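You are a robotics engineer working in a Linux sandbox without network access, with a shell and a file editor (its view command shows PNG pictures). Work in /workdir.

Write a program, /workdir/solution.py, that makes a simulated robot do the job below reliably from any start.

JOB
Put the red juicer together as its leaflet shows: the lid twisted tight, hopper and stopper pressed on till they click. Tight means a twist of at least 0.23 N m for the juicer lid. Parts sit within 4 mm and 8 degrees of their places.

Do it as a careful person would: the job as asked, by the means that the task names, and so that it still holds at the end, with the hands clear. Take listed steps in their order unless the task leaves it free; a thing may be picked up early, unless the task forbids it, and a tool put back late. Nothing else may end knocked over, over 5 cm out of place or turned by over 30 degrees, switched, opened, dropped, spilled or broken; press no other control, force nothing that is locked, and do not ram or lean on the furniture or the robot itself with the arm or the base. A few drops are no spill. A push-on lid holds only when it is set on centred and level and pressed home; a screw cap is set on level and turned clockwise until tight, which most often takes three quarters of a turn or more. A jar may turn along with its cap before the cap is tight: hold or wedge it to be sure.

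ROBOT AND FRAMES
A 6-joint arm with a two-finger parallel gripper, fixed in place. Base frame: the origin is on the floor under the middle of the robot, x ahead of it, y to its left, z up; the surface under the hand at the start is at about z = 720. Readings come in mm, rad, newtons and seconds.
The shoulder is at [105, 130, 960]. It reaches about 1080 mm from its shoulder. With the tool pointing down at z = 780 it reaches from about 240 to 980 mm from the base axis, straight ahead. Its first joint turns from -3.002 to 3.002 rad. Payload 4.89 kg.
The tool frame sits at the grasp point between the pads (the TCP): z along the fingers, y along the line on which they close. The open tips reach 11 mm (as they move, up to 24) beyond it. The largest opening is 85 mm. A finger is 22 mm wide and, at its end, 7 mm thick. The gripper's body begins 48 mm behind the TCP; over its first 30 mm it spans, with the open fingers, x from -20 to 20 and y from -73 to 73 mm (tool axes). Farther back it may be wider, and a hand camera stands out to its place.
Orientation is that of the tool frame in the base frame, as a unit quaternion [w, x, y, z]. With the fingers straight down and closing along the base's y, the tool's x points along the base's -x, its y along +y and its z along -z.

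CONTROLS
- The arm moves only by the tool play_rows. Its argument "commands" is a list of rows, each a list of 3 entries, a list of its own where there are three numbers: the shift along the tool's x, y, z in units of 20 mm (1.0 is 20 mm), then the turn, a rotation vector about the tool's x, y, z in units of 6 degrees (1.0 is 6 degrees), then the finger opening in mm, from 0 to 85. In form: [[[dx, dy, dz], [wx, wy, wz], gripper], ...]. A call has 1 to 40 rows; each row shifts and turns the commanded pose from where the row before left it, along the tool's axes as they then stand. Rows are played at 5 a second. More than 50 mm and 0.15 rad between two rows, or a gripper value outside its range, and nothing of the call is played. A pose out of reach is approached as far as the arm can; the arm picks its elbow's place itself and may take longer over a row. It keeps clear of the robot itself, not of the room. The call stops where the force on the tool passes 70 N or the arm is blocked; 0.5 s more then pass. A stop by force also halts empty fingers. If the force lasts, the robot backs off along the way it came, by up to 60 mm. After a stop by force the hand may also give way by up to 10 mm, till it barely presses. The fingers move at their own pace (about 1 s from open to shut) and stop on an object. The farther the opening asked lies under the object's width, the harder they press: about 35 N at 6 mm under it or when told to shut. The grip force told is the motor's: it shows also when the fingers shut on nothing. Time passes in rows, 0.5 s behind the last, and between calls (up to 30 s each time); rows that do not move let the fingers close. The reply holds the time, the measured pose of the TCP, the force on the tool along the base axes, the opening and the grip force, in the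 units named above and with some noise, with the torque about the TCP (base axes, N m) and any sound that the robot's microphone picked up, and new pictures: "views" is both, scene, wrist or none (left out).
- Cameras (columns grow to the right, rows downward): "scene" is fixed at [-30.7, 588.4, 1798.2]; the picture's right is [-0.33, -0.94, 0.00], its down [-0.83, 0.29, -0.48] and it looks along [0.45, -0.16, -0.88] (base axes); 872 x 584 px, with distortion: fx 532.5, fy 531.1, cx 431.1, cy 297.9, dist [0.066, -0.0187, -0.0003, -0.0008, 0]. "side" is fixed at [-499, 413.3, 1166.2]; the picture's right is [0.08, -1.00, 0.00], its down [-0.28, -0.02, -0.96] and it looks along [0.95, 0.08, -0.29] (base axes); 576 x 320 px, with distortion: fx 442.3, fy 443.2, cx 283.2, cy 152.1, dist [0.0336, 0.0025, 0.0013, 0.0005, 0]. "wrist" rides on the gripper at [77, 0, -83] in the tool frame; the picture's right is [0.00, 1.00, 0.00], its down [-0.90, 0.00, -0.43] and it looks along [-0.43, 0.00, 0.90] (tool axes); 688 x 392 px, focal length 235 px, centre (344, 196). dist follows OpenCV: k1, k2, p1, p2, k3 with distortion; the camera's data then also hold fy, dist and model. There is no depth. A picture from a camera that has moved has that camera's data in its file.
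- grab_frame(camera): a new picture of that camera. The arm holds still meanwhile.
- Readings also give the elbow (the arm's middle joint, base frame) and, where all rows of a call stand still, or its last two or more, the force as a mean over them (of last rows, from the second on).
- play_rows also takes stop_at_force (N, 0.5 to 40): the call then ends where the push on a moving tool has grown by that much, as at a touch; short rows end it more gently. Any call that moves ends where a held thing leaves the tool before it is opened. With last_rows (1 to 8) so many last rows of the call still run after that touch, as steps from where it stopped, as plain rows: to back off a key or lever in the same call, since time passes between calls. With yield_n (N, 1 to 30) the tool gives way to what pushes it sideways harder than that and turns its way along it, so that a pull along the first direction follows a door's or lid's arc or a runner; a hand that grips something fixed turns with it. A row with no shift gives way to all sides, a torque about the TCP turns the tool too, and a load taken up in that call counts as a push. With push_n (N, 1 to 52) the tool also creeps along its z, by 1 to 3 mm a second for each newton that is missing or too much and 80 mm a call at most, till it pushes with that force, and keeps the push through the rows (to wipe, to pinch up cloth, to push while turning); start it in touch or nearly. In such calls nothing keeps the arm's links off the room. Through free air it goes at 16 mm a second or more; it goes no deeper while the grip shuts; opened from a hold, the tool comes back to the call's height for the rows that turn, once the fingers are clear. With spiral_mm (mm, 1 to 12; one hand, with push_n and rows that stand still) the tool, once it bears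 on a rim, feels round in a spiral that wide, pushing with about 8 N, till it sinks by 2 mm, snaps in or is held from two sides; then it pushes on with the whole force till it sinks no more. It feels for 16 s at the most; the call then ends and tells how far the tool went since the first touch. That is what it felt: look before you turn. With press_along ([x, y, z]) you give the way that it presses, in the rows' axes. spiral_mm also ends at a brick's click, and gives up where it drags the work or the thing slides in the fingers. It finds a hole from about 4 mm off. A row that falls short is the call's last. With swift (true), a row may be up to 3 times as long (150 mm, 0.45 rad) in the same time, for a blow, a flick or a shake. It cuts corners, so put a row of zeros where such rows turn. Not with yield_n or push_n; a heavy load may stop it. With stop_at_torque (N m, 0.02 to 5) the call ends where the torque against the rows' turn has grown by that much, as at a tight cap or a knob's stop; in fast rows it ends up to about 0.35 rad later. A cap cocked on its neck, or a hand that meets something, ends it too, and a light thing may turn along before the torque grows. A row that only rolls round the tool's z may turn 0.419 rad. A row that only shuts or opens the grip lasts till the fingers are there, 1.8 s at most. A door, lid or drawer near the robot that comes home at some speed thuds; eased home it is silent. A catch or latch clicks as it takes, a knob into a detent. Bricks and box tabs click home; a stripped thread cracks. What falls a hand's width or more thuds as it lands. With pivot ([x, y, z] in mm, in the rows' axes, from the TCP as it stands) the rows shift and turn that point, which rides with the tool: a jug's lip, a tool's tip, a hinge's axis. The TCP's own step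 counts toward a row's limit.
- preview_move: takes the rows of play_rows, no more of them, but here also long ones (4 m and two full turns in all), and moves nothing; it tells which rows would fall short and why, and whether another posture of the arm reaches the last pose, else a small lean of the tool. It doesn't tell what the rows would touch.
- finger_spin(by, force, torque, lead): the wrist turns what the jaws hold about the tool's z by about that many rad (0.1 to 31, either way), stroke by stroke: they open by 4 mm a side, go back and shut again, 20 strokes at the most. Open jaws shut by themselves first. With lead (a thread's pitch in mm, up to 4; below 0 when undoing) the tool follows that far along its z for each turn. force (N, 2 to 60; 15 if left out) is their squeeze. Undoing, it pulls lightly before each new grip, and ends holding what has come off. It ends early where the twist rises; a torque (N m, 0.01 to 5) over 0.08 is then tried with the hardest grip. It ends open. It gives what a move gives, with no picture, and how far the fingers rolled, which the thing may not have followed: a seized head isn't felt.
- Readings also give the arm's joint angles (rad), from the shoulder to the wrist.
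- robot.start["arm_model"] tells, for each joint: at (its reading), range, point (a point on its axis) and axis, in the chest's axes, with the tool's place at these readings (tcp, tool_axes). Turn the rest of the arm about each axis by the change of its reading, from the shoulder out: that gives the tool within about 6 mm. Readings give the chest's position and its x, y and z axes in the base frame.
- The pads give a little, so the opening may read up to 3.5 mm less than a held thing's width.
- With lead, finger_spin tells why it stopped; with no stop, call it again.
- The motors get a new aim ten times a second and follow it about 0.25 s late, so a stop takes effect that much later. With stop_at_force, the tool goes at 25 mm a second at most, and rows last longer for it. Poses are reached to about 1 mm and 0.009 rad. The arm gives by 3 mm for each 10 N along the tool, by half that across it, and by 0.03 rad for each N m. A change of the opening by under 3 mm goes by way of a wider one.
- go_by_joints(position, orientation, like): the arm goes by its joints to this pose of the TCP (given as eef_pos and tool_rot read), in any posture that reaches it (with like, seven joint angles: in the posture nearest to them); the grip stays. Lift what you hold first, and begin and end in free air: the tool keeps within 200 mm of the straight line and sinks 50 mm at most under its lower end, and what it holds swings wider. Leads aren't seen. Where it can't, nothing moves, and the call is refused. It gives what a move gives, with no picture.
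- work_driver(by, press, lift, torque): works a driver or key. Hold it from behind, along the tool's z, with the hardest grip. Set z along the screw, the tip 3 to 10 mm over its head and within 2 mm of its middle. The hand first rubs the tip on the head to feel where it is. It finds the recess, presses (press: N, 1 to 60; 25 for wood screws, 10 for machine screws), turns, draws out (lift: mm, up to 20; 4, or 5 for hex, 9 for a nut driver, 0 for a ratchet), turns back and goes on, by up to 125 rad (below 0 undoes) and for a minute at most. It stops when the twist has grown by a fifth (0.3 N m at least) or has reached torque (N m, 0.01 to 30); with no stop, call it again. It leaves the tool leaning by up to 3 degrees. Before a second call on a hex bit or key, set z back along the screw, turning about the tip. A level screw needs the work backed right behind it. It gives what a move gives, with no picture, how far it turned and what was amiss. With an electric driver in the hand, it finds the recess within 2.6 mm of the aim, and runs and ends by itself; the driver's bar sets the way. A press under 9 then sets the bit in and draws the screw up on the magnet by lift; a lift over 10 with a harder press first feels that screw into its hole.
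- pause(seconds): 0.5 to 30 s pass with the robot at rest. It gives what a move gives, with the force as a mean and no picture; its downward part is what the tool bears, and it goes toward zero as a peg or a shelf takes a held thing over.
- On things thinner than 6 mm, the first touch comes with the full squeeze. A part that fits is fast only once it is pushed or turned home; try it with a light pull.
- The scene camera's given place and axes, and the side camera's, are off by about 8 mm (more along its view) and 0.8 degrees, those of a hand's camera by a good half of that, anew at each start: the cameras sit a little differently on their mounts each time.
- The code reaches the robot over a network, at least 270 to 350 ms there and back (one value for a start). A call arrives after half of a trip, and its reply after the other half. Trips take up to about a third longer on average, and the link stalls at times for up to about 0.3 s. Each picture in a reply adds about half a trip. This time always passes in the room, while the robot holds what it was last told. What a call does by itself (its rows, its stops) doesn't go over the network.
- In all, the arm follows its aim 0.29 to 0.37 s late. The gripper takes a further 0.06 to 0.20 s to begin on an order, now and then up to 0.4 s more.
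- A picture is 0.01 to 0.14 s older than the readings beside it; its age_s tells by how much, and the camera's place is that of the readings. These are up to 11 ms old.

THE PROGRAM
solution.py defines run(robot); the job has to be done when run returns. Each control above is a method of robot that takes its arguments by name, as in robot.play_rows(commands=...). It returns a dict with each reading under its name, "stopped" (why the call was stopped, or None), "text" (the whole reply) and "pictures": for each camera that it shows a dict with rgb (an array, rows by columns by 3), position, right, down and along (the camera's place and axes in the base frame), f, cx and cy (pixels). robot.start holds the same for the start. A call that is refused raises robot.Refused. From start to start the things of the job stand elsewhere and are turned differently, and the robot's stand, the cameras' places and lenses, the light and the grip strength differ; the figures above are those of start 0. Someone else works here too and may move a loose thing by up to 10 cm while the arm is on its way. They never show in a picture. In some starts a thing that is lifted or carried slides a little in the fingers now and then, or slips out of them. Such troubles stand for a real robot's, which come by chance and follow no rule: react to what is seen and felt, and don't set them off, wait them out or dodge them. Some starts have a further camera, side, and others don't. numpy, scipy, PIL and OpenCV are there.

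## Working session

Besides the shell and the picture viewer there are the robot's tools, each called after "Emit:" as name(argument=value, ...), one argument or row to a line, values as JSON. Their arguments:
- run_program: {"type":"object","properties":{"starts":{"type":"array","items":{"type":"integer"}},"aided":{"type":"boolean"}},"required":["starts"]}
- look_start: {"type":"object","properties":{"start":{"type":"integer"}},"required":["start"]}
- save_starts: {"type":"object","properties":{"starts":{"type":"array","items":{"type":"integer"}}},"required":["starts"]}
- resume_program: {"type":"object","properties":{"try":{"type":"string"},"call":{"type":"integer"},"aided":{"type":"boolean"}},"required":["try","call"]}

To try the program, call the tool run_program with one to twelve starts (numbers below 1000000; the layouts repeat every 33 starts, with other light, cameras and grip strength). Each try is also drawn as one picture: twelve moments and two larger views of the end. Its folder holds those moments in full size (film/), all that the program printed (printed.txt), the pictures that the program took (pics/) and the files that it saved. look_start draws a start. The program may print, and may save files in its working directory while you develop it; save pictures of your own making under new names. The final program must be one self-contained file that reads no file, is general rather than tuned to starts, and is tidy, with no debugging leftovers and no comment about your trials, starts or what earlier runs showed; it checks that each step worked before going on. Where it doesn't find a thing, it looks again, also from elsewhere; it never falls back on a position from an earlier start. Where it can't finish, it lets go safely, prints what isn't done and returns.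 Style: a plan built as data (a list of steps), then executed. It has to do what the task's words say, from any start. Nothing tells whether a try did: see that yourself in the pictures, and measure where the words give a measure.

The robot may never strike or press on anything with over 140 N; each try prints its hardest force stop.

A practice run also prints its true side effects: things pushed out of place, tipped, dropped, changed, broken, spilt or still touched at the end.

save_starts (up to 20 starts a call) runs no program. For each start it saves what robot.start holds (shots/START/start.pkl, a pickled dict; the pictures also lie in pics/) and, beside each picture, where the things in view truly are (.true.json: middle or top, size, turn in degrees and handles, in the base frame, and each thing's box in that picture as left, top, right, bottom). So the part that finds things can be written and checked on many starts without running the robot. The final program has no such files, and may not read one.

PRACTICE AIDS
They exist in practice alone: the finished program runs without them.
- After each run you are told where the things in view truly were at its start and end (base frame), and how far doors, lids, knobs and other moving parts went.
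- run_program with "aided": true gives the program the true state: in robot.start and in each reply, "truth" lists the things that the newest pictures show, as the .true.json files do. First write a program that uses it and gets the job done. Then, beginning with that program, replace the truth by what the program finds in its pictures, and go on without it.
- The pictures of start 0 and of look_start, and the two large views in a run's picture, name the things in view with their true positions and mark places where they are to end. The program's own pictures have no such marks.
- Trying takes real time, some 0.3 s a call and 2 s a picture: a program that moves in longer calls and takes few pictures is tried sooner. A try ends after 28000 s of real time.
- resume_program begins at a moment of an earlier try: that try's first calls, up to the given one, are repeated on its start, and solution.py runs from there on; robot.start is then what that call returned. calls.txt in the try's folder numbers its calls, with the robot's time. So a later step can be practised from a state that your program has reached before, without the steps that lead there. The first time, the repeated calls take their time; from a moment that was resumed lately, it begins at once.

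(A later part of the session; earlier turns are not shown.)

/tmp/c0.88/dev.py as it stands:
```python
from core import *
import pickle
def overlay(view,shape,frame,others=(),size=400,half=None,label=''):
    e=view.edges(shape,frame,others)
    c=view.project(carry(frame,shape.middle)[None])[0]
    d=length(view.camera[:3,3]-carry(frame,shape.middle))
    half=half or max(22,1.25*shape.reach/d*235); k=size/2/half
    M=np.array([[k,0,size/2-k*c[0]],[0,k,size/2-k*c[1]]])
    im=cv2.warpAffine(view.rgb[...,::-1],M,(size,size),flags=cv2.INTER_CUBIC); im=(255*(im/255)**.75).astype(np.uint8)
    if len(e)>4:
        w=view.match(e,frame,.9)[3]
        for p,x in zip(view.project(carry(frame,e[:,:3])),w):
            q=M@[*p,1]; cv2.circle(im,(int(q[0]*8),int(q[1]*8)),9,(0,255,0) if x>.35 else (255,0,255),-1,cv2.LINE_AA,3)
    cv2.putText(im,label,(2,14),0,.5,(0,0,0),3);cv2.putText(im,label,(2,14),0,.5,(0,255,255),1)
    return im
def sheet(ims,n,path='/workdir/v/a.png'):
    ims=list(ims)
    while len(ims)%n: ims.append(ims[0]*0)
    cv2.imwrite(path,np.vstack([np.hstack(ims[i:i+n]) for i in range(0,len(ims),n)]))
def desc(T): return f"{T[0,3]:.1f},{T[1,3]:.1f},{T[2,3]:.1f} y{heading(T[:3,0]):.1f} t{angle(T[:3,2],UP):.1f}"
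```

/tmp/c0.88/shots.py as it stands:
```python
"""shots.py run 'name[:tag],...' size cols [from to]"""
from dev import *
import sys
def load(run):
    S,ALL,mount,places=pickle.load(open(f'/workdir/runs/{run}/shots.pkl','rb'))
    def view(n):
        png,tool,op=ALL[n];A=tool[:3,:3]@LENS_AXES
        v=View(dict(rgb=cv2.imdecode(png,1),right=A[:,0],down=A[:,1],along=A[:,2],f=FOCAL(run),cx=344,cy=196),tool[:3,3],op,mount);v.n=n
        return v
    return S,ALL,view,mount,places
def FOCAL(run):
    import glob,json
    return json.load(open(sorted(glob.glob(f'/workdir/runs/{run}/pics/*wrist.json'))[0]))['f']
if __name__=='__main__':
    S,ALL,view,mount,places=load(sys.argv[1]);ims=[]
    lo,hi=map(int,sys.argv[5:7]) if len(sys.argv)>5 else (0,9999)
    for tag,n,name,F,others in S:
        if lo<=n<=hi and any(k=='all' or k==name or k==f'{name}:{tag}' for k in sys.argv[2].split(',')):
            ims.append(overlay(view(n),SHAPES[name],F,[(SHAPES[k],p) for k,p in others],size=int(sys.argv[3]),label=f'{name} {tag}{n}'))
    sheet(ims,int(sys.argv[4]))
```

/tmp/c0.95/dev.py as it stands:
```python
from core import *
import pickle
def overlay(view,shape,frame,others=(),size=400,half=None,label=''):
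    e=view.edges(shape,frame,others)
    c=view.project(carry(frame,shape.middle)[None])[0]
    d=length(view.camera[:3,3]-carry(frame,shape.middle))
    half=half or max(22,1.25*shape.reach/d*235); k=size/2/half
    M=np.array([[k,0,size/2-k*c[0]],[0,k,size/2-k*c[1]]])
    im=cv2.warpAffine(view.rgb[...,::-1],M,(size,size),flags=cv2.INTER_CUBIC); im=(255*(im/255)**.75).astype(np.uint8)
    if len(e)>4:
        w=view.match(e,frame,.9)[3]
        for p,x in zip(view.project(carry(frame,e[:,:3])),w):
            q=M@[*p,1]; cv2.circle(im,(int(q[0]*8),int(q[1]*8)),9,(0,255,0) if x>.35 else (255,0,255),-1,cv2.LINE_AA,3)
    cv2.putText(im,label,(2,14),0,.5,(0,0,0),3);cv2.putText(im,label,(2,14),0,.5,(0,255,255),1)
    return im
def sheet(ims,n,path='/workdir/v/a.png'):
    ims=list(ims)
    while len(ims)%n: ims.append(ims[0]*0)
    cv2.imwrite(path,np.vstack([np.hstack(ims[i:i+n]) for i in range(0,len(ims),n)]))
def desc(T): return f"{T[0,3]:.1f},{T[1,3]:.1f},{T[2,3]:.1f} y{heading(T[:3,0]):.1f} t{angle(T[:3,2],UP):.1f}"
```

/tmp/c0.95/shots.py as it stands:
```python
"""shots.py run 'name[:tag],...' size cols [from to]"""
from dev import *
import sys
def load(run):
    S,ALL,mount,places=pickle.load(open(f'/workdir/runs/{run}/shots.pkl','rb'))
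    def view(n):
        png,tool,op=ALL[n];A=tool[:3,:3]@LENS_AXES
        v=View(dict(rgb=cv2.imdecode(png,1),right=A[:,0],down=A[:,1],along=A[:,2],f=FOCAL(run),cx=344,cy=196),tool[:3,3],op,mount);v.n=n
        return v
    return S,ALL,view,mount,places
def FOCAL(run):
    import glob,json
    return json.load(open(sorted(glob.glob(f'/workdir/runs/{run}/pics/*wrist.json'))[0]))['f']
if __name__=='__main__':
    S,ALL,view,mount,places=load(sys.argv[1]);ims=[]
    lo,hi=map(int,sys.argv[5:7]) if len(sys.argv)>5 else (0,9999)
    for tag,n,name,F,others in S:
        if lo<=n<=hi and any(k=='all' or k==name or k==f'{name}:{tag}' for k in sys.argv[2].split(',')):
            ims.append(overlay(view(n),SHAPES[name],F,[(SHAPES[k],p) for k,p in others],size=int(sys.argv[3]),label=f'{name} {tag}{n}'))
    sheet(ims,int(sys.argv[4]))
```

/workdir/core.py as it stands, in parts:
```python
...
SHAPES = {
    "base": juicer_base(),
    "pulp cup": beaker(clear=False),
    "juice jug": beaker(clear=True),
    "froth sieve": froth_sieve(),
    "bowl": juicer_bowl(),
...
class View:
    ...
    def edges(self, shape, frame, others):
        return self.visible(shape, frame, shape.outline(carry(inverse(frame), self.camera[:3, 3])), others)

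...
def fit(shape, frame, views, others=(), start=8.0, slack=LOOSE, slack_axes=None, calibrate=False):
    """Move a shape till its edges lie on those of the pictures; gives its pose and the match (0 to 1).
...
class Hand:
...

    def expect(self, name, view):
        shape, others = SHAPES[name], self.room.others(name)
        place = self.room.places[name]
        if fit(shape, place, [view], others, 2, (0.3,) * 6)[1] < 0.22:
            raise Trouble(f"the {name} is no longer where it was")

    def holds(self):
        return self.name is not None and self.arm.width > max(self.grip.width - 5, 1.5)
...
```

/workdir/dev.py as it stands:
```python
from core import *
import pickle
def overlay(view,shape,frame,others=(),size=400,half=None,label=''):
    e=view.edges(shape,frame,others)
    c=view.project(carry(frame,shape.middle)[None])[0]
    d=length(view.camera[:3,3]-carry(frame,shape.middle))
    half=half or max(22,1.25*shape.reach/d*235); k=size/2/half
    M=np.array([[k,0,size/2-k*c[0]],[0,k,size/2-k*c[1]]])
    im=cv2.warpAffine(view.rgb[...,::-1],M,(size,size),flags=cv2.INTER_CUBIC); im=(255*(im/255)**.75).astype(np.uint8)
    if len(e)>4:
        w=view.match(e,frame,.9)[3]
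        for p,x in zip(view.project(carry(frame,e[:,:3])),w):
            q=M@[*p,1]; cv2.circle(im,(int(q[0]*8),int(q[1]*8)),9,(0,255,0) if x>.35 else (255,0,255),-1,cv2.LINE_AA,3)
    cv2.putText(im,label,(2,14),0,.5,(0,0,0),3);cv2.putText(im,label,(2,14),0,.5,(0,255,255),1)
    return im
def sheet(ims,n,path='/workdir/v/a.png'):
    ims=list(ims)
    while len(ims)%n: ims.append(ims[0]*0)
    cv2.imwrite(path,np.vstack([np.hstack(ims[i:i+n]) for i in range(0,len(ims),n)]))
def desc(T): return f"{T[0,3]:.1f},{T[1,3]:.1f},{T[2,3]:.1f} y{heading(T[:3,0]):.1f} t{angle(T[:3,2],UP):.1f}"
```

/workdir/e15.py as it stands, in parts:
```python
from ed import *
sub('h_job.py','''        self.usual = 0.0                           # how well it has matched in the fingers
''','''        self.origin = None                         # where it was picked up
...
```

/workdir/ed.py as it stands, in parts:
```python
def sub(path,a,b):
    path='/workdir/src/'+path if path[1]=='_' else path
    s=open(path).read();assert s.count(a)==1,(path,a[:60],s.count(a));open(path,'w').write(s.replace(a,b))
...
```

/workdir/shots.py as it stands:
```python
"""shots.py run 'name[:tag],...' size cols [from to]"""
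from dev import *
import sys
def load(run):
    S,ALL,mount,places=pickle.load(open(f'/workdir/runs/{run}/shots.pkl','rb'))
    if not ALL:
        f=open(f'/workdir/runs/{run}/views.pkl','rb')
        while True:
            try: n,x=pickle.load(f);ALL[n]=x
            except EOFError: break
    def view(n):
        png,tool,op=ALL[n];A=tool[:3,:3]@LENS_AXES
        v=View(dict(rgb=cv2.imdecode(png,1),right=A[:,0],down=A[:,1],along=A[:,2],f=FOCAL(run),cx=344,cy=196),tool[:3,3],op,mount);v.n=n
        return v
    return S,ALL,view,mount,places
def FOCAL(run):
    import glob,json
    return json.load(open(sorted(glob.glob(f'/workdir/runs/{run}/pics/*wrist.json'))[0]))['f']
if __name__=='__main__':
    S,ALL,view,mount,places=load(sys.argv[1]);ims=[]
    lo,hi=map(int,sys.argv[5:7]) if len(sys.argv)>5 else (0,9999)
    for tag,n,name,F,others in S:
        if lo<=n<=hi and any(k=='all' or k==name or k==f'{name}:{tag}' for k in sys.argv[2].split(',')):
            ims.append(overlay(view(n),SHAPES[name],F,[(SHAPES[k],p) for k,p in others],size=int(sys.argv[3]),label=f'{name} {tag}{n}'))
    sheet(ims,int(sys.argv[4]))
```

```bash
cd /workdir && awk '/#88 /,/#100 /' runs/029_start161/log.txt | cut -c1-150;  awk '/#53 /,/#78 /' runs/029_start161/log.txt | cut -c1-150; python3 shots.py 029_start161 'juice jug:exp,pulp cup:exp' 300 6 88 170
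```

```text
  #88 play20P  [620.3,424.6,883.6]F[-0.2,0.5,-0.2] w85.2
measure juice jug 616.6,427.0,737.7 y-45 t0.0 0.69
SITS juice jug True [-1.  -0.2 -0.3] tilt 0.0 yaw 0.2 click False
SITS juice jug True [-1.  -0.2 -0.3] tilt 0.0 yaw 0.2 click False
!!! SEATED juice jug
  #89 play13P  [466.4,601.4,881.6]F[0.0,0.5,-0.1] w85.2
  #90 play22P  [450.5,586.1,882.1]F[0.8,0.1,-0.1] w85.2
measure pulp cup 454.2,588.7,738.3 y134 t0.0 0.6
pick pulp cup w2.5 pitch15 roll-95
  #91 play27P  [445.1,558.0,874.6]F[0.1,0.0,-0.3] w20.0
measure pulp cup 454.2,588.7,738.5 y134 t0.0 0.59
  #92 play1 stop6 [438.4,566.6,837.8]F[-0.4,-0.9,0.5] w20.0
  #93 play2P stop6 [436.5,566.0,828.2]F[0.0,0.5,-0.8] w20.0
!!! the pulp cup is no longer where it was
  #94 play1 stop12 [443.8,558.2,871.0]F[0.6,0.1,-0.7] w20.0
  #95 play11P  [467.0,600.8,880.6]F[0.1,-0.3,0.1] w85.2
  #96 play22P  [451.3,585.7,882.3]F[0.2,0.2,0.3] w85.2
measure pulp cup 454.1,588.7,738.4 y134 t0.0 0.6
pick pulp cup w2.5 pitch15 roll-95
  #97 play27P  [445.2,557.0,873.7]F[0.9,-0.3,-0.2] w19.6
measure pulp cup 454.1,588.7,738.4 y134 t0.0 0.6
  #98 play1 stop6 [437.2,565.3,838.7]F[0.0,0.4,0.4] w19.6
  #99 play2P stop6 [437.1,566.7,827.4]F[-0.3,0.1,-0.6] w19.6
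!!! the pulp cup is no longer where it was
  #100 play1 stop12 [445.1,559.2,870.1]F[-0.6,0.0,0.4] w19.6
  #53 play1 stop12 [634.8,225.1,798.6]F[-0.1,-0.1,0.4] w12.9
!!! laid juice jug 2 out 91
===== juice jug
  #54 play8P  [686.9,154.0,859.3]F[-0.6,-0.4,0.2] w84.8
  #55 play15P  [686.1,149.2,857.9]F[-0.2,0.4,-0.2] w84.8
measure juice jug 695.4,109.7,755.0 y-171 t89.8 0.59
pick juice jug w2.5 pitch66 roll-84
  #56 play18P  [715.3,231.2,811.8]F[0.5,0.0,-0.8] w21.1
measure juice jug 695.1,110.2,755.9 y-171 t91.1 0.59
  #57 play1 stop6 [719.2,215.4,776.4]F[0.1,-0.2,-1.0] w21.1
  #58 play2P stop6 [720.5,212.4,768.1]F[0.0,0.4,-0.5] w21.1
  #59 play4  [720.1,212.7,768.8]F[0.6,0.7,3.6]T[-0.1,0.3,-0.05] w3.4
  #60 play3P  [718.7,212.5,803.7]F[-0.2,-0.2,-0.6] w2.6
inhand [0.9,-2.8,1.0]r[-1.1,0.0,1.8] at 693.6,111.4,788.8 y-171 t90.1 0.63
  #61 play26P  [636.4,386.6,852.9]F[0.1,-0.4,-1.3] w2.6
inhand [0.9,-3.3,0.8]r[-1.6,-0.2,1.1] at 618.0,426.1,756.9 y134 t0.4 0.6
lower 617.4,426.4,738.0 y135 t0.0 drop 0.0
  #62 play2 stop6 [636.8,387.9,840.7]F[0.2,0.2,1.0] w2.9
  #63 play2 stop6 [636.5,386.9,841.6]F[-0.8,-0.1,1.1] w3.1
  #64 play2 stop6 [637.8,387.6,841.4]F[0.8,-0.5,-0.6] w3.1
  #65 play2 stop6 [636.9,388.9,841.0]F[-0.1,0.5,0.4] w3.1
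  #66 play2 stop6 [635.6,387.1,841.5]F[-0.1,-1.1,-0.1] w3.1
  #67 play2P stop5 [636.4,387.4,840.5]F[-0.2,0.3,-0.4] w3.1 stopped in row 1: FORCE
inhand [2.1,-1.9,1.0]r[-0.8,-1.0,1.1] at 615.2,425.5,744.4 y135 t1.1 0.54
  #68 play8 push10 spir4 [637.0,389.8,837.0]F[2.5,1.6,7.6]T[0.12,-0.04,-0.05] w3.1 the tool went since the first touch: [0.7, 2.7, -3.0]
  #69 play2P  [636.8,389.8,837.0]F[2.3,1.2,6.9] w3.1
inhand [-0.0,9.5,-3.6]r[6.4,0.5,-1.1] at 608.9,418.4,736.6 y135 t7.5 0.47
lowered [0.4,11.7,-1.4]r[7.5,1.0,-0.5]
  #70 play3  [636.6,389.7,837.4]F[0.5,-0.6,1.5] w12.8
  #71 play1 stop12 [607.5,360.6,852.8]F[-0.2,0.4,0.0] w12.8
  #72 play22P  [620.9,424.4,878.7]F[-0.6,-0.3,-0.3] w85.4
  #73 play20P  [628.2,435.2,877.1]F[0.3,0.7,-0.7] w85.4
measure juice jug 608.0,418.4,741.9 y131 t7.1 0.67
SITS juice jug False [-1.  -6.9  3.5] tilt 7.1 yaw 175.9 click False
!!! the juice jug does not sit in its place
  #74 play1 stop12 [634.3,439.3,921.9]F[0.2,0.6,0.4] w85.4
===== juice jug
  #75 play4P  [636.5,439.9,882.6]F[-0.4,0.3,-0.2] w85.4
  #76 play20P  [615.1,420.7,886.7]F[0.1,0.4,-0.4] w85.4
measure juice jug 608.2,418.3,741.8 y131 t7.0 0.69
SITS juice jug False [-0.8 -6.9  3.4] tilt 7.0 yaw 175.8 click False
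pick juice jug w58 pitch0 roll-103
  #77 play6P  [618.8,429.4,875.4]F[-0.2,0.9,0.6] w77.9
measure juice jug 608.2,418.2,741.9 y131 t6.8 0.7
  #78 play1 stop6 [617.3,424.9,833.8]F[0.2,-0.5,-0.1] w77.9
```

View /workdir/v/a.png

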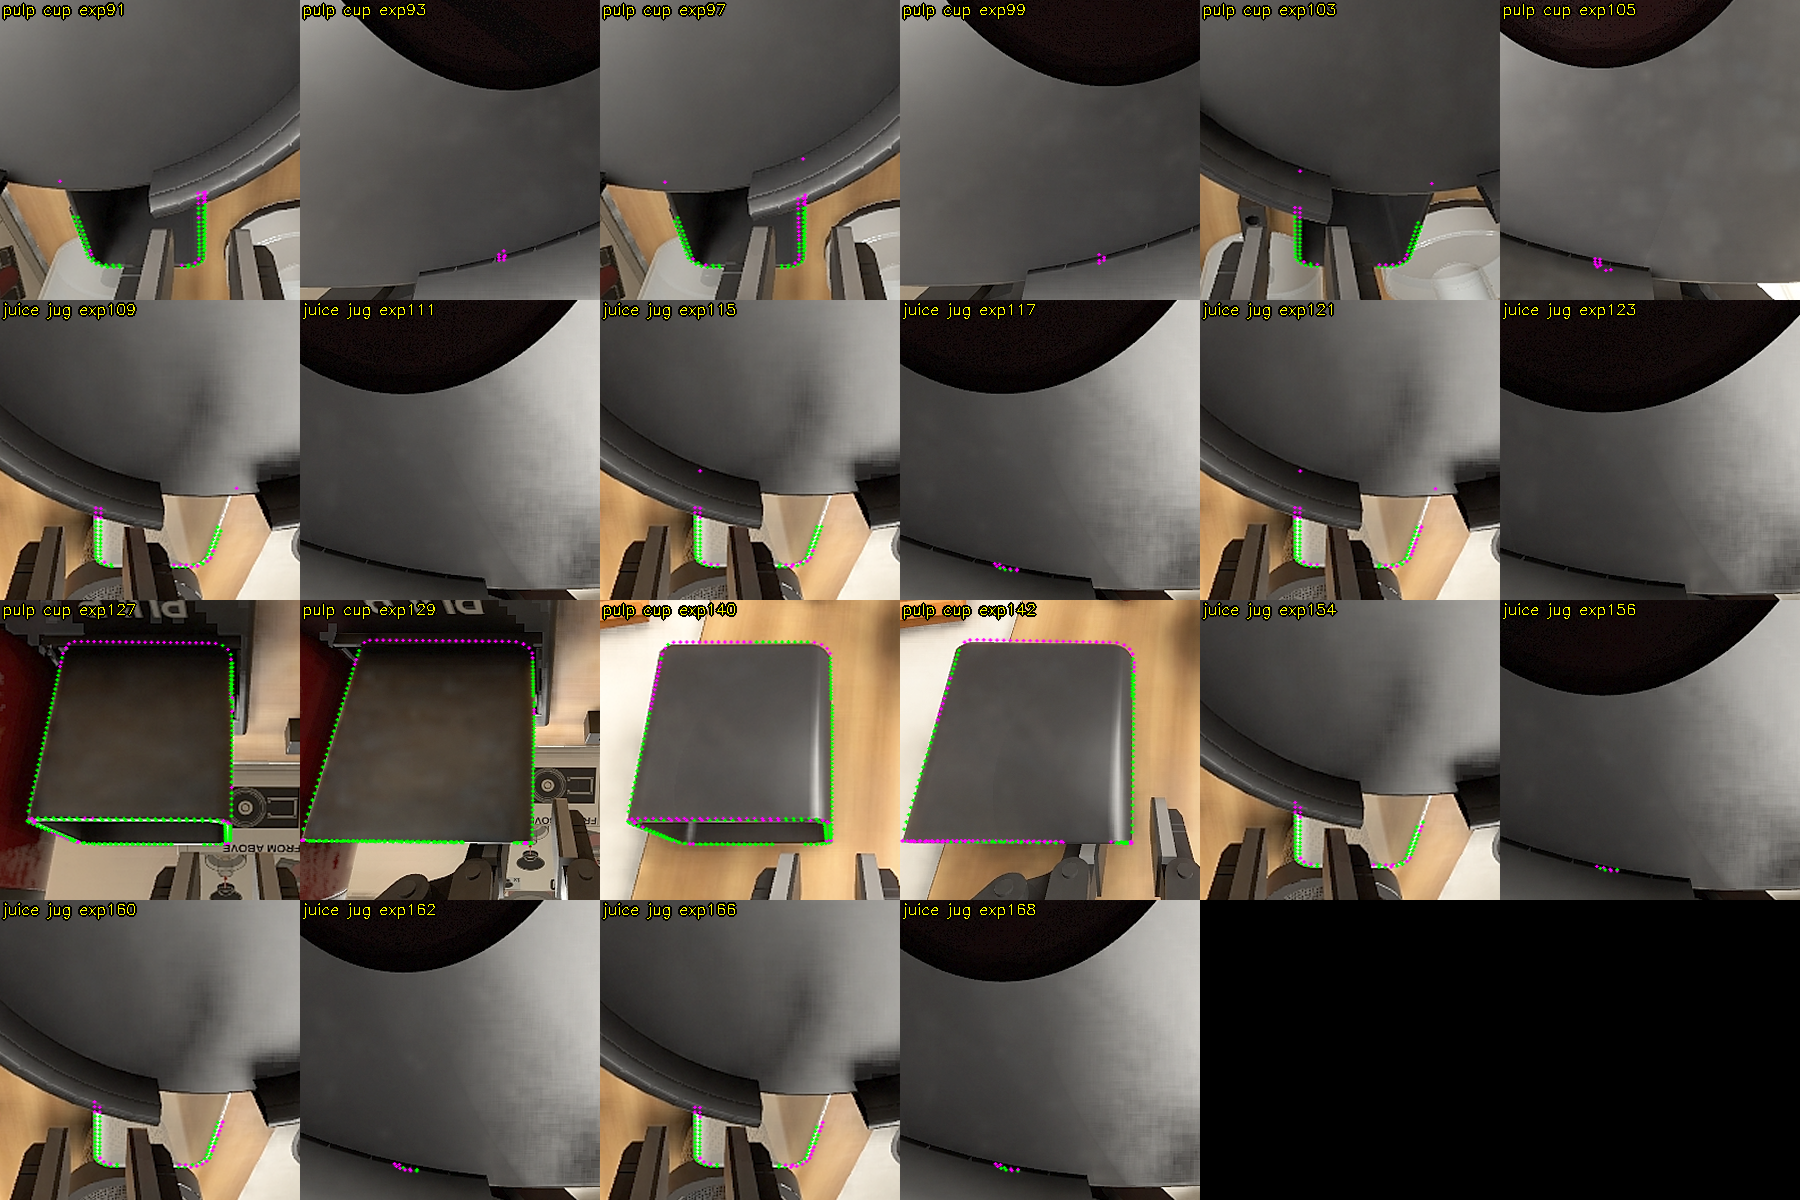

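```bash
cd /workdir && cat > /tmp/e4.py <<'EOF'
from ed import sub,between
sub('h_job.py','''    def expect(self, name, view):
        shape, others = SHAPES[name], self.room.others(name)
        place = self.room.places[name]
        if fit(shape, place, [view], others, 2, (0.3,) * 6)[1] < 0.22:
''','''    def expect(self, name, view):
        """Check that a part is still at its place, unless other things hide that."""
        shape, others = SHAPES[name], self.room.others(name)
        place = self.room.places[name]
        hidden = len(view.edges(shape, place, others)) < 0.25 * len(view.edges(shape, place, ()))
        if not hidden and fit(shape, place, [view], others, 2, (0.3,) * 6)[1] < 0.22:
''')
EOF
PYTHONPATH=. python3 /tmp/e4.py && python3 build.py dbg.py && awk 'length>120' core.py | head
```

```text
(no output)
```

Emit:
run_program(
  starts=[173,174,175,176,177,178,179,180,181,182,183,184],
)

```text
start 173: the program ran to its end; ended at 745 s after 213 calls; force stops 0; side effects: none; picture: runs/030_start173/film.png
truly, at the start (base frame, mm): juice jug middle [728.0, -320.0, 772.0], turned -90.0 degrees; pulp cup middle [650.0, -466.0, 772.0], turned 128.0 degrees; froth sieve middle [633.0, -270.0, 739.0], turned -90.0 degrees; juicer bowl middle [853.0, 238.0, 762.0], turned -90.0 degrees; hub seal middle [613.0, -95.0, 733.0], turned -2.0 degrees; wiper frame middle [687.0, 408.0, 754.0], turned 51.0 degrees; strainer cone middle [959.0, -107.0, 757.0], turned -124.0 degrees; juicer auger middle [526.0, 17.0, 754.0], turned 31.0 degrees; food pusher middle [556.0, -262.0, 764.0], turned 121.0 degrees; juicer lid middle [595.0, 154.0, 770.0], turned 83.0 degrees; feed hopper middle [893.0, -502.0, 750.0], turned 16.0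 degrees; drip stopper middle [545.0, -156.0, 731.0], turned -109.0 degrees
truly, at the end (base frame, mm): juice jug middle [787.0, -186.0, 782.0], turned -90.0 degrees; pulp cup middle [787.0, 44.0, 782.0], turned 90.0 degrees; froth sieve middle [788.0, -186.0, 825.0], turned -89.0 degrees; juicer bowl middle [788.0, -72.0, 897.0], turned -90.0 degrees; hub seal middle [788.0, -69.0, 873.0], turned 1.0 degrees; wiper frame middle [787.0, -71.0, 894.0], turned 51.0 degrees; strainer cone middle [787.0, -70.0, 905.0], turned -124.0 degrees; juicer auger middle [788.0, -70.0, 912.0], turned 31.0 degrees; food pusher middle [788.0, -70.0, 1003.0], turned 122.0 degrees; juicer lid middle [788.0, -70.0, 961.0], turned -6.0 degrees; feed hopper middle [788.0, -70.0, 1012.0], turned 17.0 degrees; drip stopper middle [788.0, -166.0, 886.0], turned 11.0 degrees
#213 The juicer is put together.

start 174: the program ran to its end; ended at 856 s after 229 calls; force stops 0; side effects: none; picture: runs/030_start174/film.png
truly, at the start (base frame, mm): juice jug middle [610.0, 396.0, 772.0], turned 79.0 degrees; pulp cup middle [754.0, 262.0, 772.0], turned -137.0 degrees; froth sieve middle [301.0, 526.0, 739.0], turned -133.0 degrees; juicer bowl middle [261.0, 872.0, 762.0], turned -47.0 degrees; hub seal middle [382.0, 437.0, 733.0], turned -128.0 degrees; wiper frame middle [48.0, 796.0, 754.0], turned -160.0 degrees; strainer cone middle [765.0, 505.0, 762.0], turned -139.0 degrees; juicer auger middle [596.0, 670.0, 758.0], turned -56.0 degrees; food pusher middle [274.0, 711.0, 772.0], turned 147.0 degrees; juicer lid middle [157.0, 673.0, 770.0], turned 135.0 degrees; feed hopper middle [674.0, 596.0, 746.0], turned -48.0 degrees; drip stopper middle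 [375.0, 503.0, 739.0], turned 114.0 degrees
truly, at the end (base frame, mm): juice jug middle [547.0, 497.0, 782.0], turned -45.0 degrees; pulp cup middle [384.0, 660.0, 782.0], turned 136.0 degrees; froth sieve middle [546.0, 498.0, 825.0], turned 135.0 degrees; juicer bowl middle [467.0, 577.0, 897.0], turned -46.0 degrees; hub seal middle [466.0, 578.0, 873.0], turned -129.0 degrees; wiper frame middle [466.0, 577.0, 894.0], turned -163.0 degrees; strainer cone middle [466.0, 578.0, 905.0], turned -139.0 degrees; juicer auger middle [465.0, 578.0, 912.0], turned -55.0 degrees; food pusher middle [466.0, 578.0, 1003.0], turned 146.0 degrees; juicer lid middle [466.0, 578.0, 961.0], turned 43.0 degrees; feed hopper middle [466.0, 578.0, 1012.0], turned -49.0 degrees; drip stopper middle [532.0, 509.0, 886.0], turned 159.0 degrees
#229 The juicer is put together.

start 175: the program ran to its end; ended at 925 s after 256 calls; force stops 0; side effects: none; picture: runs/030_start175/film.png
truly, at the start (base frame, mm): juice jug middle [568.0, 190.0, 768.0], turned -175.0 degrees; pulp cup middle [763.0, 125.0, 772.0], turned 133.0 degrees; froth sieve middle [385.0, 462.0, 739.0], turned 48.0 degrees; juicer bowl middle [435.0, 771.0, 762.0], turned -45.0 degrees; hub seal middle [714.0, 642.0, 725.0], turned 157.0 degrees; wiper frame middle [234.0, 853.0, 754.0], turned 23.0 degrees; strainer cone middle [708.0, 258.0, 765.0], turned 120.0 degrees; juicer auger middle [472.0, 297.0, 754.0], turned -106.0 degrees; food pusher middle [544.0, 381.0, 772.0], turned 138.0 degrees; juicer lid middle [301.0, 668.0, 770.0], turned -174.0 degrees; feed hopper middle [858.0, 474.0, 746.0], turned -82.0 degrees; drip stopper middle [322.0, 492.0, 731.0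], turned 158.0 degrees
truly, at the end (base frame, mm): juice jug middle [689.0, 426.0, 782.0], turned 135.0 degrees; pulp cup middle [525.0, 589.0, 782.0], turned 135.0 degrees; froth sieve middle [688.0, 426.0, 825.0], turned -45.0 degrees; juicer bowl middle [608.0, 506.0, 897.0], turned -45.0 degrees; hub seal middle [607.0, 507.0, 873.0], turned 112.0 degrees; wiper frame middle [608.0, 506.0, 894.0], turned 19.0 degrees; strainer cone middle [608.0, 507.0, 905.0], turned 121.0 degrees; juicer auger middle [607.0, 507.0, 912.0], turned -105.0 degrees; food pusher middle [607.0, 506.0, 1003.0], turned 138.0 degrees; juicer lid middle [607.0, 507.0, 961.0], turned 96.0 degrees; feed hopper middle [607.0, 507.0, 1012.0], turned -83.0 degrees; drip stopper middle [675.0, 440.0, 886.0], turned -157.0 degrees
#83 aside hub seal
#88 the hub seal sits badly in the fingers
#97 aside hub seal
#102 the hub seal sits badly in the fingers
#256 The juicer is put together.

start 176: the program ran to its end; ended at 956 s after 262 calls; force stops 0; side effects: none; picture: runs/030_start176/film.png
truly, at the start (base frame, mm): juice jug middle [735.0, 47.0, 772.0], turned -35.0 degrees; pulp cup middle [779.0, 160.0, 772.0], turned -117.0 degrees; froth sieve middle [547.0, 94.0, 731.0], turned 133.0 degrees; juicer bowl middle [435.0, 701.0, 762.0], turned -45.0 degrees; hub seal middle [448.0, 307.0, 732.0], turned 128.0 degrees; wiper frame middle [214.0, 627.0, 754.0], turned 40.0 degrees; strainer cone middle [920.0, 448.0, 757.0], turned 96.0 degrees; juicer auger middle [333.0, 399.0, 759.0], turned -129.0 degrees; food pusher middle [773.0, 556.0, 741.0], turned -36.0 degrees; juicer lid middle [345.0, 564.0, 770.0], turned -45.0 degrees; feed hopper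 middle [963.0, 188.0, 750.0], turned 56.0 degrees; drip stopper middle [581.0, 206.0, 739.0], turned -148.0 degrees; packing ring middle [582.0, 271.0, 733.0], turned 135.0 degrees; juicer base middle [607.0, 437.0, 815.0], turned -45.0 degrees
truly, at the end (base frame, mm): juice jug middle [688.0, 355.0, 782.0], turned -45.0 degrees; pulp cup middle [527.0, 519.0, 782.0], turned 135.0 degrees; froth sieve middle [688.0, 355.0, 825.0], turned -45.0 degrees; juicer bowl middle [608.0, 435.0, 897.0], turned -45.0 degrees; hub seal middle [606.0, 437.0, 873.0], turned 123.0 degrees; wiper frame middle [607.0, 437.0, 894.0], turned 47.0 degrees; strainer cone middle [607.0, 437.0, 905.0], turned 96.0 degrees; juicer auger middle [606.0, 437.0, 912.0], turned -165.0 degrees; food pusher middle [607.0, 436.0, 1003.0], turned -23.0 degrees; juicer lid middle [607.0, 437.0, 961.0], turned -135.0 degrees; feed hopper middle [607.0, 437.0, 1012.0], turned 56.0 degrees; drip stopper middle [675.0, 369.0, 886.0], turned -72.0 degrees
#19 aside pusher
#145 the arm was stopped on its way (stopped in row 9: the held thing left 
#214 the pusher has slipped out
#262 The juicer is put together.

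start 177: the program ran to its end; ended at 799 s after 222 calls; force stops 0; side effects: none; picture: runs/030_start177/film.png
truly, at the start (base frame, mm): juice jug middle [796.0, 380.0, 772.0], turned -41.0 degrees; pulp cup middle [706.0, 181.0, 772.0], turned -171.0 degrees; froth sieve middle [498.0, 301.0, 736.0], turned 74.0 degrees; juicer bowl middle [400.0, 807.0, 762.0], turned -45.0 degrees; hub seal middle [385.0, 559.0, 733.0], turned -97.0 degrees; wiper frame middle [152.0, 711.0, 754.0], turned 40.0 degrees; strainer cone middle [855.0, 482.0, 762.0], turned -40.0 degrees; juicer auger middle [363.0, 416.0, 754.0], turned -73.0 degrees; food pusher middle [316.0, 515.0, 772.0], turned 152.0 degrees; juicer lid middle [310.0, 670.0, 770.0], turned -45.0 degrees; feed hopper middle [1008.0, 321.0, 746.0], turned 15.0 degrees; drip stopper middle [748.0, 505.0, 739.0], turned 68.0 degrees
truly, at the end (base frame, mm): juice jug middle [653.0, 462.0, 782.0], turned -45.0 degrees; pulp cup middle [490.0, 624.0, 782.0], turned 135.0 degrees; froth sieve middle [653.0, 463.0, 825.0], turned -45.0 degrees; juicer bowl middle [572.0, 541.0, 897.0], turned -45.0 degrees; hub seal middle [571.0, 543.0, 873.0], turned -97.0 degrees; wiper frame middle [570.0, 544.0, 894.0], turned 42.0 degrees; strainer cone middle [571.0, 542.0, 905.0], turned -79.0 degrees; juicer auger middle [571.0, 543.0, 912.0], turned -94.0 degrees; food pusher middle [570.0, 542.0, 1003.0], turned 151.0 degrees; juicer lid middle [571.0, 543.0, 962.0], turned -133.0 degrees; feed hopper middle [571.0, 543.0, 1012.0], turned 14.0 degrees; drip stopper middle [639.0, 475.0, 886.0], turned 67.0 degrees
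#222 The juicer is put together.

start 178: the program ran to its end; ended at 828 s after 225 calls; force stops 0; side effects: none; picture: runs/030_start178/film.png
truly, at the start (base frame, mm): juice jug middle [725.0, 232.0, 772.0], turned -90.0 degrees; pulp cup middle [866.0, 114.0, 772.0], turned -134.0 degrees; froth sieve middle [714.0, 88.0, 739.0], turned 131.0 degrees; juicer bowl middle [400.0, 736.0, 762.0], turned -45.0 degrees; hub seal middle [398.0, 378.0, 733.0], turned -134.0 degrees; wiper frame middle [178.0, 771.0, 754.0], turned -130.0 degrees; strainer cone middle [808.0, 334.0, 765.0], turned -45.0 degrees; juicer auger middle [429.0, 310.0, 759.0], turned 53.0 degrees; food pusher middle [323.0, 664.0, 772.0], turned -14.0 degrees; juicer lid middle [233.0, 526.0, 770.0], turned 48.0 degrees; feed hopper middle [945.0, 253.0, 750.0], turned 145.0 degrees; drip stopper middle [305.0, 457.0, 739.0], turned -122.0 degrees; juicer base middle [571.0, 472.0, 815.0], turned -45.0 degrees; packing ring middle [547.0, 306.0, 733.0], turned 135.0 degrees; oak board middle [540.0, 455.0, 724.0], turned -45.0 degrees
truly, at the end (base frame, mm): juice jug middle [652.0, 390.0, 782.0], turned 135.0 degrees; pulp cup middle [489.0, 555.0, 782.0], turned 135.0 degrees; froth sieve middle [653.0, 391.0, 825.0], turned 135.0 degrees; juicer bowl middle [572.0, 470.0, 897.0], turned -45.0 degrees; hub seal middle [570.0, 471.0, 873.0], turned -131.0 degrees; wiper frame middle [570.0, 473.0, 894.0], turned -129.0 degrees; strainer cone middle [570.0, 472.0, 905.0], turned -44.0 degrees; juicer auger middle [571.0, 472.0, 912.0], turned 66.0 degrees; food pusher middle [571.0, 471.0, 1003.0], turned 46.0 degrees; juicer lid middle [571.0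, 472.0, 961.0], turned -40.0 degrees; feed hopper middle [571.0, 472.0, 1012.0], turned 158.0 degrees; drip stopper middle [639.0, 404.0, 886.0], turned -61.0 degrees
#167 the hopper is no longer where it was
#225 The juicer is put together.

start 179: the program ran to its end; ended at 766 s after 223 calls; force stops 0; side effects: none; picture: runs/030_start179/film.png
truly, at the start (base frame, mm): juice jug middle [431.0, 422.0, 772.0], turned -101.0 degrees; pulp cup middle [878.0, 319.0, 772.0], turned 35.0 degrees; froth sieve middle [512.0, 177.0, 731.0], turned 146.0 degrees; juicer bowl middle [400.0, 736.0, 762.0], turned -45.0 degrees; hub seal middle [654.0, 630.0, 725.0], turned -70.0 degrees; wiper frame middle [186.0, 800.0, 754.0], turned -39.0 degrees; strainer cone middle [795.0, 460.0, 763.0], turned -137.0 degrees; juicer auger middle [174.0, 638.0, 762.0], turned 89.0 degrees; food pusher middle [246.0, 435.0, 764.0], turned -115.0 degrees; juicer lid middle [310.0, 600.0, 770.0], turned -45.0 degrees; feed hopper middle [936.0, 216.0, 750.0], turned -57.0 degrees; drip stopper middle [702.0, 172.0, 739.0], turned 17.0 degrees; juicer base middle [571.0, 472.0, 815.0], turned -45.0 degrees
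truly, at the end (base frame, mm): juice jug middle [651.0, 391.0, 782.0], turned 135.0 degrees; pulp cup middle [490.0, 554.0, 782.0], turned -45.0 degrees; froth sieve middle [651.0, 391.0, 825.0], turned 135.0 degrees; juicer bowl middle [572.0, 471.0, 897.0], turned -44.0 degrees; hub seal middle [571.0, 472.0, 873.0], turned -67.0 degrees; wiper frame middle [571.0, 474.0, 894.0], turned -42.0 degrees; strainer cone middle [571.0, 474.0, 905.0], turned -139.0 degrees; juicer auger middle [571.0, 472.0, 912.0], turned 89.0 degrees; food pusher middle [570.0, 472.0, 1003.0], turned -115.0 degrees; juicer lid middle [571.0, 473.0, 962.0], turned -132.0 degrees; feed hopper middle [571.0, 473.0, 1012.0], turned -56.0 degrees; drip stopper middle [639.0, 406.0, 886.0], turned 122.0 degrees
#223 The juicer is put together.

start 180: the program ran to its end; ended at 874 s after 243 calls; force stops 0; side effects: none; picture: runs/030_start180/film.png
truly, at the start (base frame, mm): juice jug middle [862.0, 488.0, 769.0], turned 65.0 degrees; pulp cup middle [859.0, 108.0, 772.0], turned -82.0 degrees; froth sieve middle [731.0, 144.0, 739.0], turned 18.0 degrees; juicer bowl middle [470.0, 736.0, 762.0], turned -45.0 degrees; hub seal middle [503.0, 211.0, 725.0], turned -180.0 degrees; wiper frame middle [260.0, 782.0, 754.0], turned -49.0 degrees; strainer cone middle [829.0, 281.0, 765.0], turned 16.0 degrees; juicer auger middle [409.0, 430.0, 762.0], turned 117.0 degrees; food pusher middle [713.0, 573.0, 772.0], turned 121.0 degrees; juicer lid middle [361.0, 624.0, 770.0], turned -48.0 degrees; feed hopper middle [1045.0, 252.0, 750.0], turned 53.0 degrees; drip stopper middle [590.0, 339.0, 739.0], turned 116.0 degrees; juicer base middle [642.0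, 472.0, 815.0], turned -45.0 degrees; packing ring middle [617.0, 306.0, 733.0], turned 135.0 degrees; oak board middle [610.0, 455.0, 724.0], turned -45.0 degrees
truly, at the end (base frame, mm): juice jug middle [723.0, 392.0, 782.0], turned 135.0 degrees; pulp cup middle [561.0, 554.0, 782.0], turned 135.0 degrees; froth sieve middle [724.0, 391.0, 825.0], turned 135.0 degrees; juicer bowl middle [644.0, 471.0, 897.0], turned -44.0 degrees; hub seal middle [642.0, 472.0, 873.0], turned -178.0 degrees; wiper frame middle [644.0, 472.0, 894.0], turned -51.0 degrees; strainer cone middle [642.0, 472.0, 905.0], turned 18.0 degrees; juicer auger middle [642.0, 472.0, 912.0], turned 86.0 degrees; food pusher middle [642.0, 471.0, 1003.0], turned 121.0 degrees; juicer lid middle [642.0, 472.0, 962.0], turned -179.0 degrees; feed hopper middle [642.0, 472.0, 1012.0], turned 54.0 degrees; drip stopper middle [711.0, 405.0, 886.0], turned -108.0 degrees
#17 aside pusher
#161 the lid is no longer where it was
#243 The juicer is put together.

start 181: the program ran to its end; ended at 818 s after 219 calls; force stops 0; side effects: none; picture: runs/030_start181/film.png
truly, at the start (base frame, mm): juice jug middle [742.0, 586.0, 770.0], turned 117.0 degrees; pulp cup middle [675.0, 221.0, 772.0], turned -72.0 degrees; froth sieve middle [731.0, 428.0, 739.0], turned 166.0 degrees; juicer bowl middle [364.0, 842.0, 762.0], turned -45.0 degrees; hub seal middle [237.0, 488.0, 725.0], turned 95.0 degrees; wiper frame middle [122.0, 878.0, 754.0], turned 31.0 degrees; strainer cone middle [943.0, 429.0, 757.0], turned -137.0 degrees; juicer auger middle [284.0, 418.0, 754.0], turned 94.0 degrees; food pusher middle [444.0, 434.0, 772.0], turned 102.0 degrees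; juicer lid middle [175.0, 669.0, 770.0], turned 173.0 degrees; feed hopper middle [847.0, 320.0, 750.0], turned -123.0 degrees; drip stopper middle [405.0, 364.0, 731.0], turned -138.0 degrees
truly, at the end (base frame, mm): juice jug middle [616.0, 496.0, 782.0], turned 135.0 degrees; pulp cup middle [455.0, 659.0, 782.0], turned 135.0 degrees; froth sieve middle [616.0, 496.0, 825.0], turned -45.0 degrees; juicer bowl middle [537.0, 577.0, 897.0], turned -44.0 degrees; hub seal middle [536.0, 577.0, 873.0], turned 93.0 degrees; wiper frame middle [537.0, 578.0, 894.0], turned 28.0 degrees; strainer cone middle [536.0, 579.0, 905.0], turned -134.0 degrees; juicer auger middle [536.0, 578.0, 912.0], turned 85.0 degrees; food pusher middle [536.0, 578.0, 1003.0], turned 131.0 degrees; juicer lid middle [536.0, 578.0, 962.0], turned 87.0 degrees; feed hopper middle [536.0, 578.0, 1012.0], turned -93.0 degrees; drip stopper middle [604.0, 511.0, 886.0], turned -78.0 degrees
#219 The juicer is put together.

start 182: the program ran to its end; ended at 792 s after 216 calls; force stops 0; side effects: none; picture: runs/030_start182/film.png
truly, at the start (base frame, mm): juice jug middle [723.0, 328.0, 772.0], turned 73.0 degrees; pulp cup middle [802.0, 119.0, 772.0], turned -172.0 degrees; froth sieve middle [553.0, 211.0, 739.0], turned -44.0 degrees; juicer bowl middle [364.0, 771.0, 762.0], turned -45.0 degrees; hub seal middle [307.0, 428.0, 729.0], turned -80.0 degrees; wiper frame middle [82.0, 773.0, 753.0], turned -170.0 degrees; strainer cone middle [737.0, 548.0, 761.0], turned 99.0 degrees; juicer auger middle [199.0, 469.0, 754.0], turned 87.0 degrees; food pusher middle [462.0, 378.0, 772.0], turned 58.0 degrees; juicer lid middle [274.0, 635.0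, 770.0], turned -45.0 degrees; feed hopper middle [967.0, 292.0, 747.0], turned -91.0 degrees; drip stopper middle [829.0, 433.0, 731.0], turned 163.0 degrees; packing ring middle [511.0, 342.0, 733.0], turned 135.0 degrees; juicer base middle [536.0, 508.0, 815.0], turned -45.0 degrees; oak board middle [504.0, 490.0, 724.0], turned -45.0 degrees
truly, at the end (base frame, mm): juice jug middle [618.0, 426.0, 782.0], turned -45.0 degrees; pulp cup middle [455.0, 590.0, 782.0], turned 135.0 degrees; froth sieve middle [618.0, 426.0, 825.0], turned -45.0 degrees; juicer bowl middle [537.0, 507.0, 897.0], turned -46.0 degrees; hub seal middle [535.0, 508.0, 873.0], turned -82.0 degrees; wiper frame middle [537.0, 509.0, 894.0], turned -171.0 degrees; strainer cone middle [536.0, 509.0, 905.0], turned 98.0 degrees; juicer auger middle [536.0, 508.0, 912.0], turned 86.0 degrees; food pusher middle [535.0, 508.0, 1003.0], turned 57.0 degrees; juicer lid middle [535.0, 508.0, 961.0], turned -136.0 degrees; feed hopper middle [535.0, 508.0, 1012.0], turned -92.0 degrees
truly, parts that move: brown box back bottom flap turns from 90 (shut) to 0 (open) degrees: 0 at the start, 0 to 0 on the way, 0 at the end; brown box left bottom flap turns from 90 (shut) to 0 (open) degrees: 0 at the start, 0 to 0 on the way, 0 at the end
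#216 The juicer is put together.

start 183: the program ran to its end; ended at 934 s after 252 calls; force stops 0; side effects: none; picture: runs/030_start183/film.png
truly, at the start (base frame, mm): juice jug middle [672.0, 153.0, 772.0], turned -93.0 degrees; pulp cup middle [818.0, 42.0, 772.0], turned -140.0 degrees; froth sieve middle [481.0, 167.0, 731.0], turned 43.0 degrees; juicer bowl middle [435.0, 701.0, 762.0], turned -45.0 degrees; hub seal middle [771.0, 286.0, 733.0], turned -175.0 degrees; wiper frame middle [204.0, 712.0, 754.0], turned 41.0 degrees; strainer cone middle [901.0, 352.0, 763.0], turned 130.0 degrees; juicer auger middle [430.0, 239.0, 754.0], turned 162.0 degrees; food pusher middle [695.0, 514.0, 772.0], turned -121.0 degrees; juicer lid middle [284.0, 477.0, 770.0], turned -53.0 degrees; feed hopper middle [991.0, 228.0, 750.0], turned 95.0 degrees; drip stopper middle [402.0, 318.0, 731.0], turned -165.0 degrees; juicer base middle [607.0, 437.0, 815.0], turned -45.0 degrees; packing ring middle [582.0, 271.0, 733.0], turned 135.0 degrees; oak board middle [575.0, 419.0, 724.0], turned -45.0 degrees
truly, at the end (base frame, mm): juice jug middle [688.0, 355.0, 782.0], turned 136.0 degrees; pulp cup middle [524.0, 518.0, 782.0], turned 135.0 degrees; froth sieve middle [686.0, 355.0, 825.0], turned -44.0 degrees; juicer bowl middle [608.0, 435.0, 897.0], turned -45.0 degrees; wiper frame middle [606.0, 435.0, 894.0], turned 42.0 degrees; strainer cone middle [607.0, 437.0, 905.0], turned 130.0 degrees; juicer auger middle [606.0, 436.0, 912.0], turned -165.0 degrees; food pusher middle [606.0, 436.0, 1003.0], turned -121.0 degrees; juicer lid middle [606.0, 436.0, 961.0], turned -142.0 degrees; feed hopper middle [606.0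, 436.0, 1012.0], turned 110.0 degrees; drip stopper middle [674.0, 368.0, 886.0], turned -90.0 degrees
#204 the pusher does not go into its place
#252 The juicer is put together.

start 184: the program ran to its end; ended at 813 s after 222 calls; force stops 0; side effects: none; picture: runs/030_start184/film.png
truly, at the start (base frame, mm): juice jug middle [649.0, 342.0, 772.0], turned -24.0 degrees; pulp cup middle [725.0, 263.0, 772.0], turned 53.0 degrees; froth sieve middle [532.0, 292.0, 739.0], turned -45.0 degrees; juicer bowl middle [306.0, 788.0, 762.0], turned 148.0 degrees; hub seal middle [694.0, 419.0, 733.0], turned -76.0 degrees; wiper frame middle [42.0, 780.0, 754.0], turned -162.0 degrees; strainer cone middle [598.0, 168.0, 765.0], turned 137.0 degrees; juicer auger middle [370.0, 364.0, 759.0], turned -59.0 degrees; food pusher middle [629.0, 651.0, 764.0], turned 89.0 degrees; juicer lid middle [254.0, 479.0, 769.0], turned -4.0 degrees; feed hopper middle [892.0, 264.0, 750.0], turned -74.0 degrees; drip stopper middle [416.0, 445.0, 739.0], turned 40.0 degrees; packing ring middle [476.0, 377.0, 733.0], turned 135.0 degrees; juicer base middle [501.0, 543.0, 815.0], turned -45.0 degrees
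truly, at the end (base frame, mm): juice jug middle [583.0, 463.0, 782.0], turned -45.0 degrees; pulp cup middle [419.0, 625.0, 782.0], turned -45.0 degrees; froth sieve middle [584.0, 462.0, 825.0], turned 136.0 degrees; juicer bowl middle [502.0, 541.0, 897.0], turned -44.0 degrees; hub seal middle [501.0, 542.0, 873.0], turned -77.0 degrees; wiper frame middle [502.0, 543.0, 894.0], turned -163.0 degrees; strainer cone middle [501.0, 543.0, 905.0], turned 138.0 degrees; juicer auger middle [501.0, 543.0, 912.0], turned -57.0 degrees; food pusher middle [501.0, 543.0, 1003.0], turned 90.0 degrees; juicer lid middle [501.0, 543.0, 961.0], turned -94.0 degrees; feed hopper middle [501.0, 543.0, 1012.0], turned -74.0 degrees; drip stopper middle [570.0, 476.0, 886.0], turned 100.0 degrees
#53 the froth sieve is no longer where it was
#222 The juicer is put together.
```

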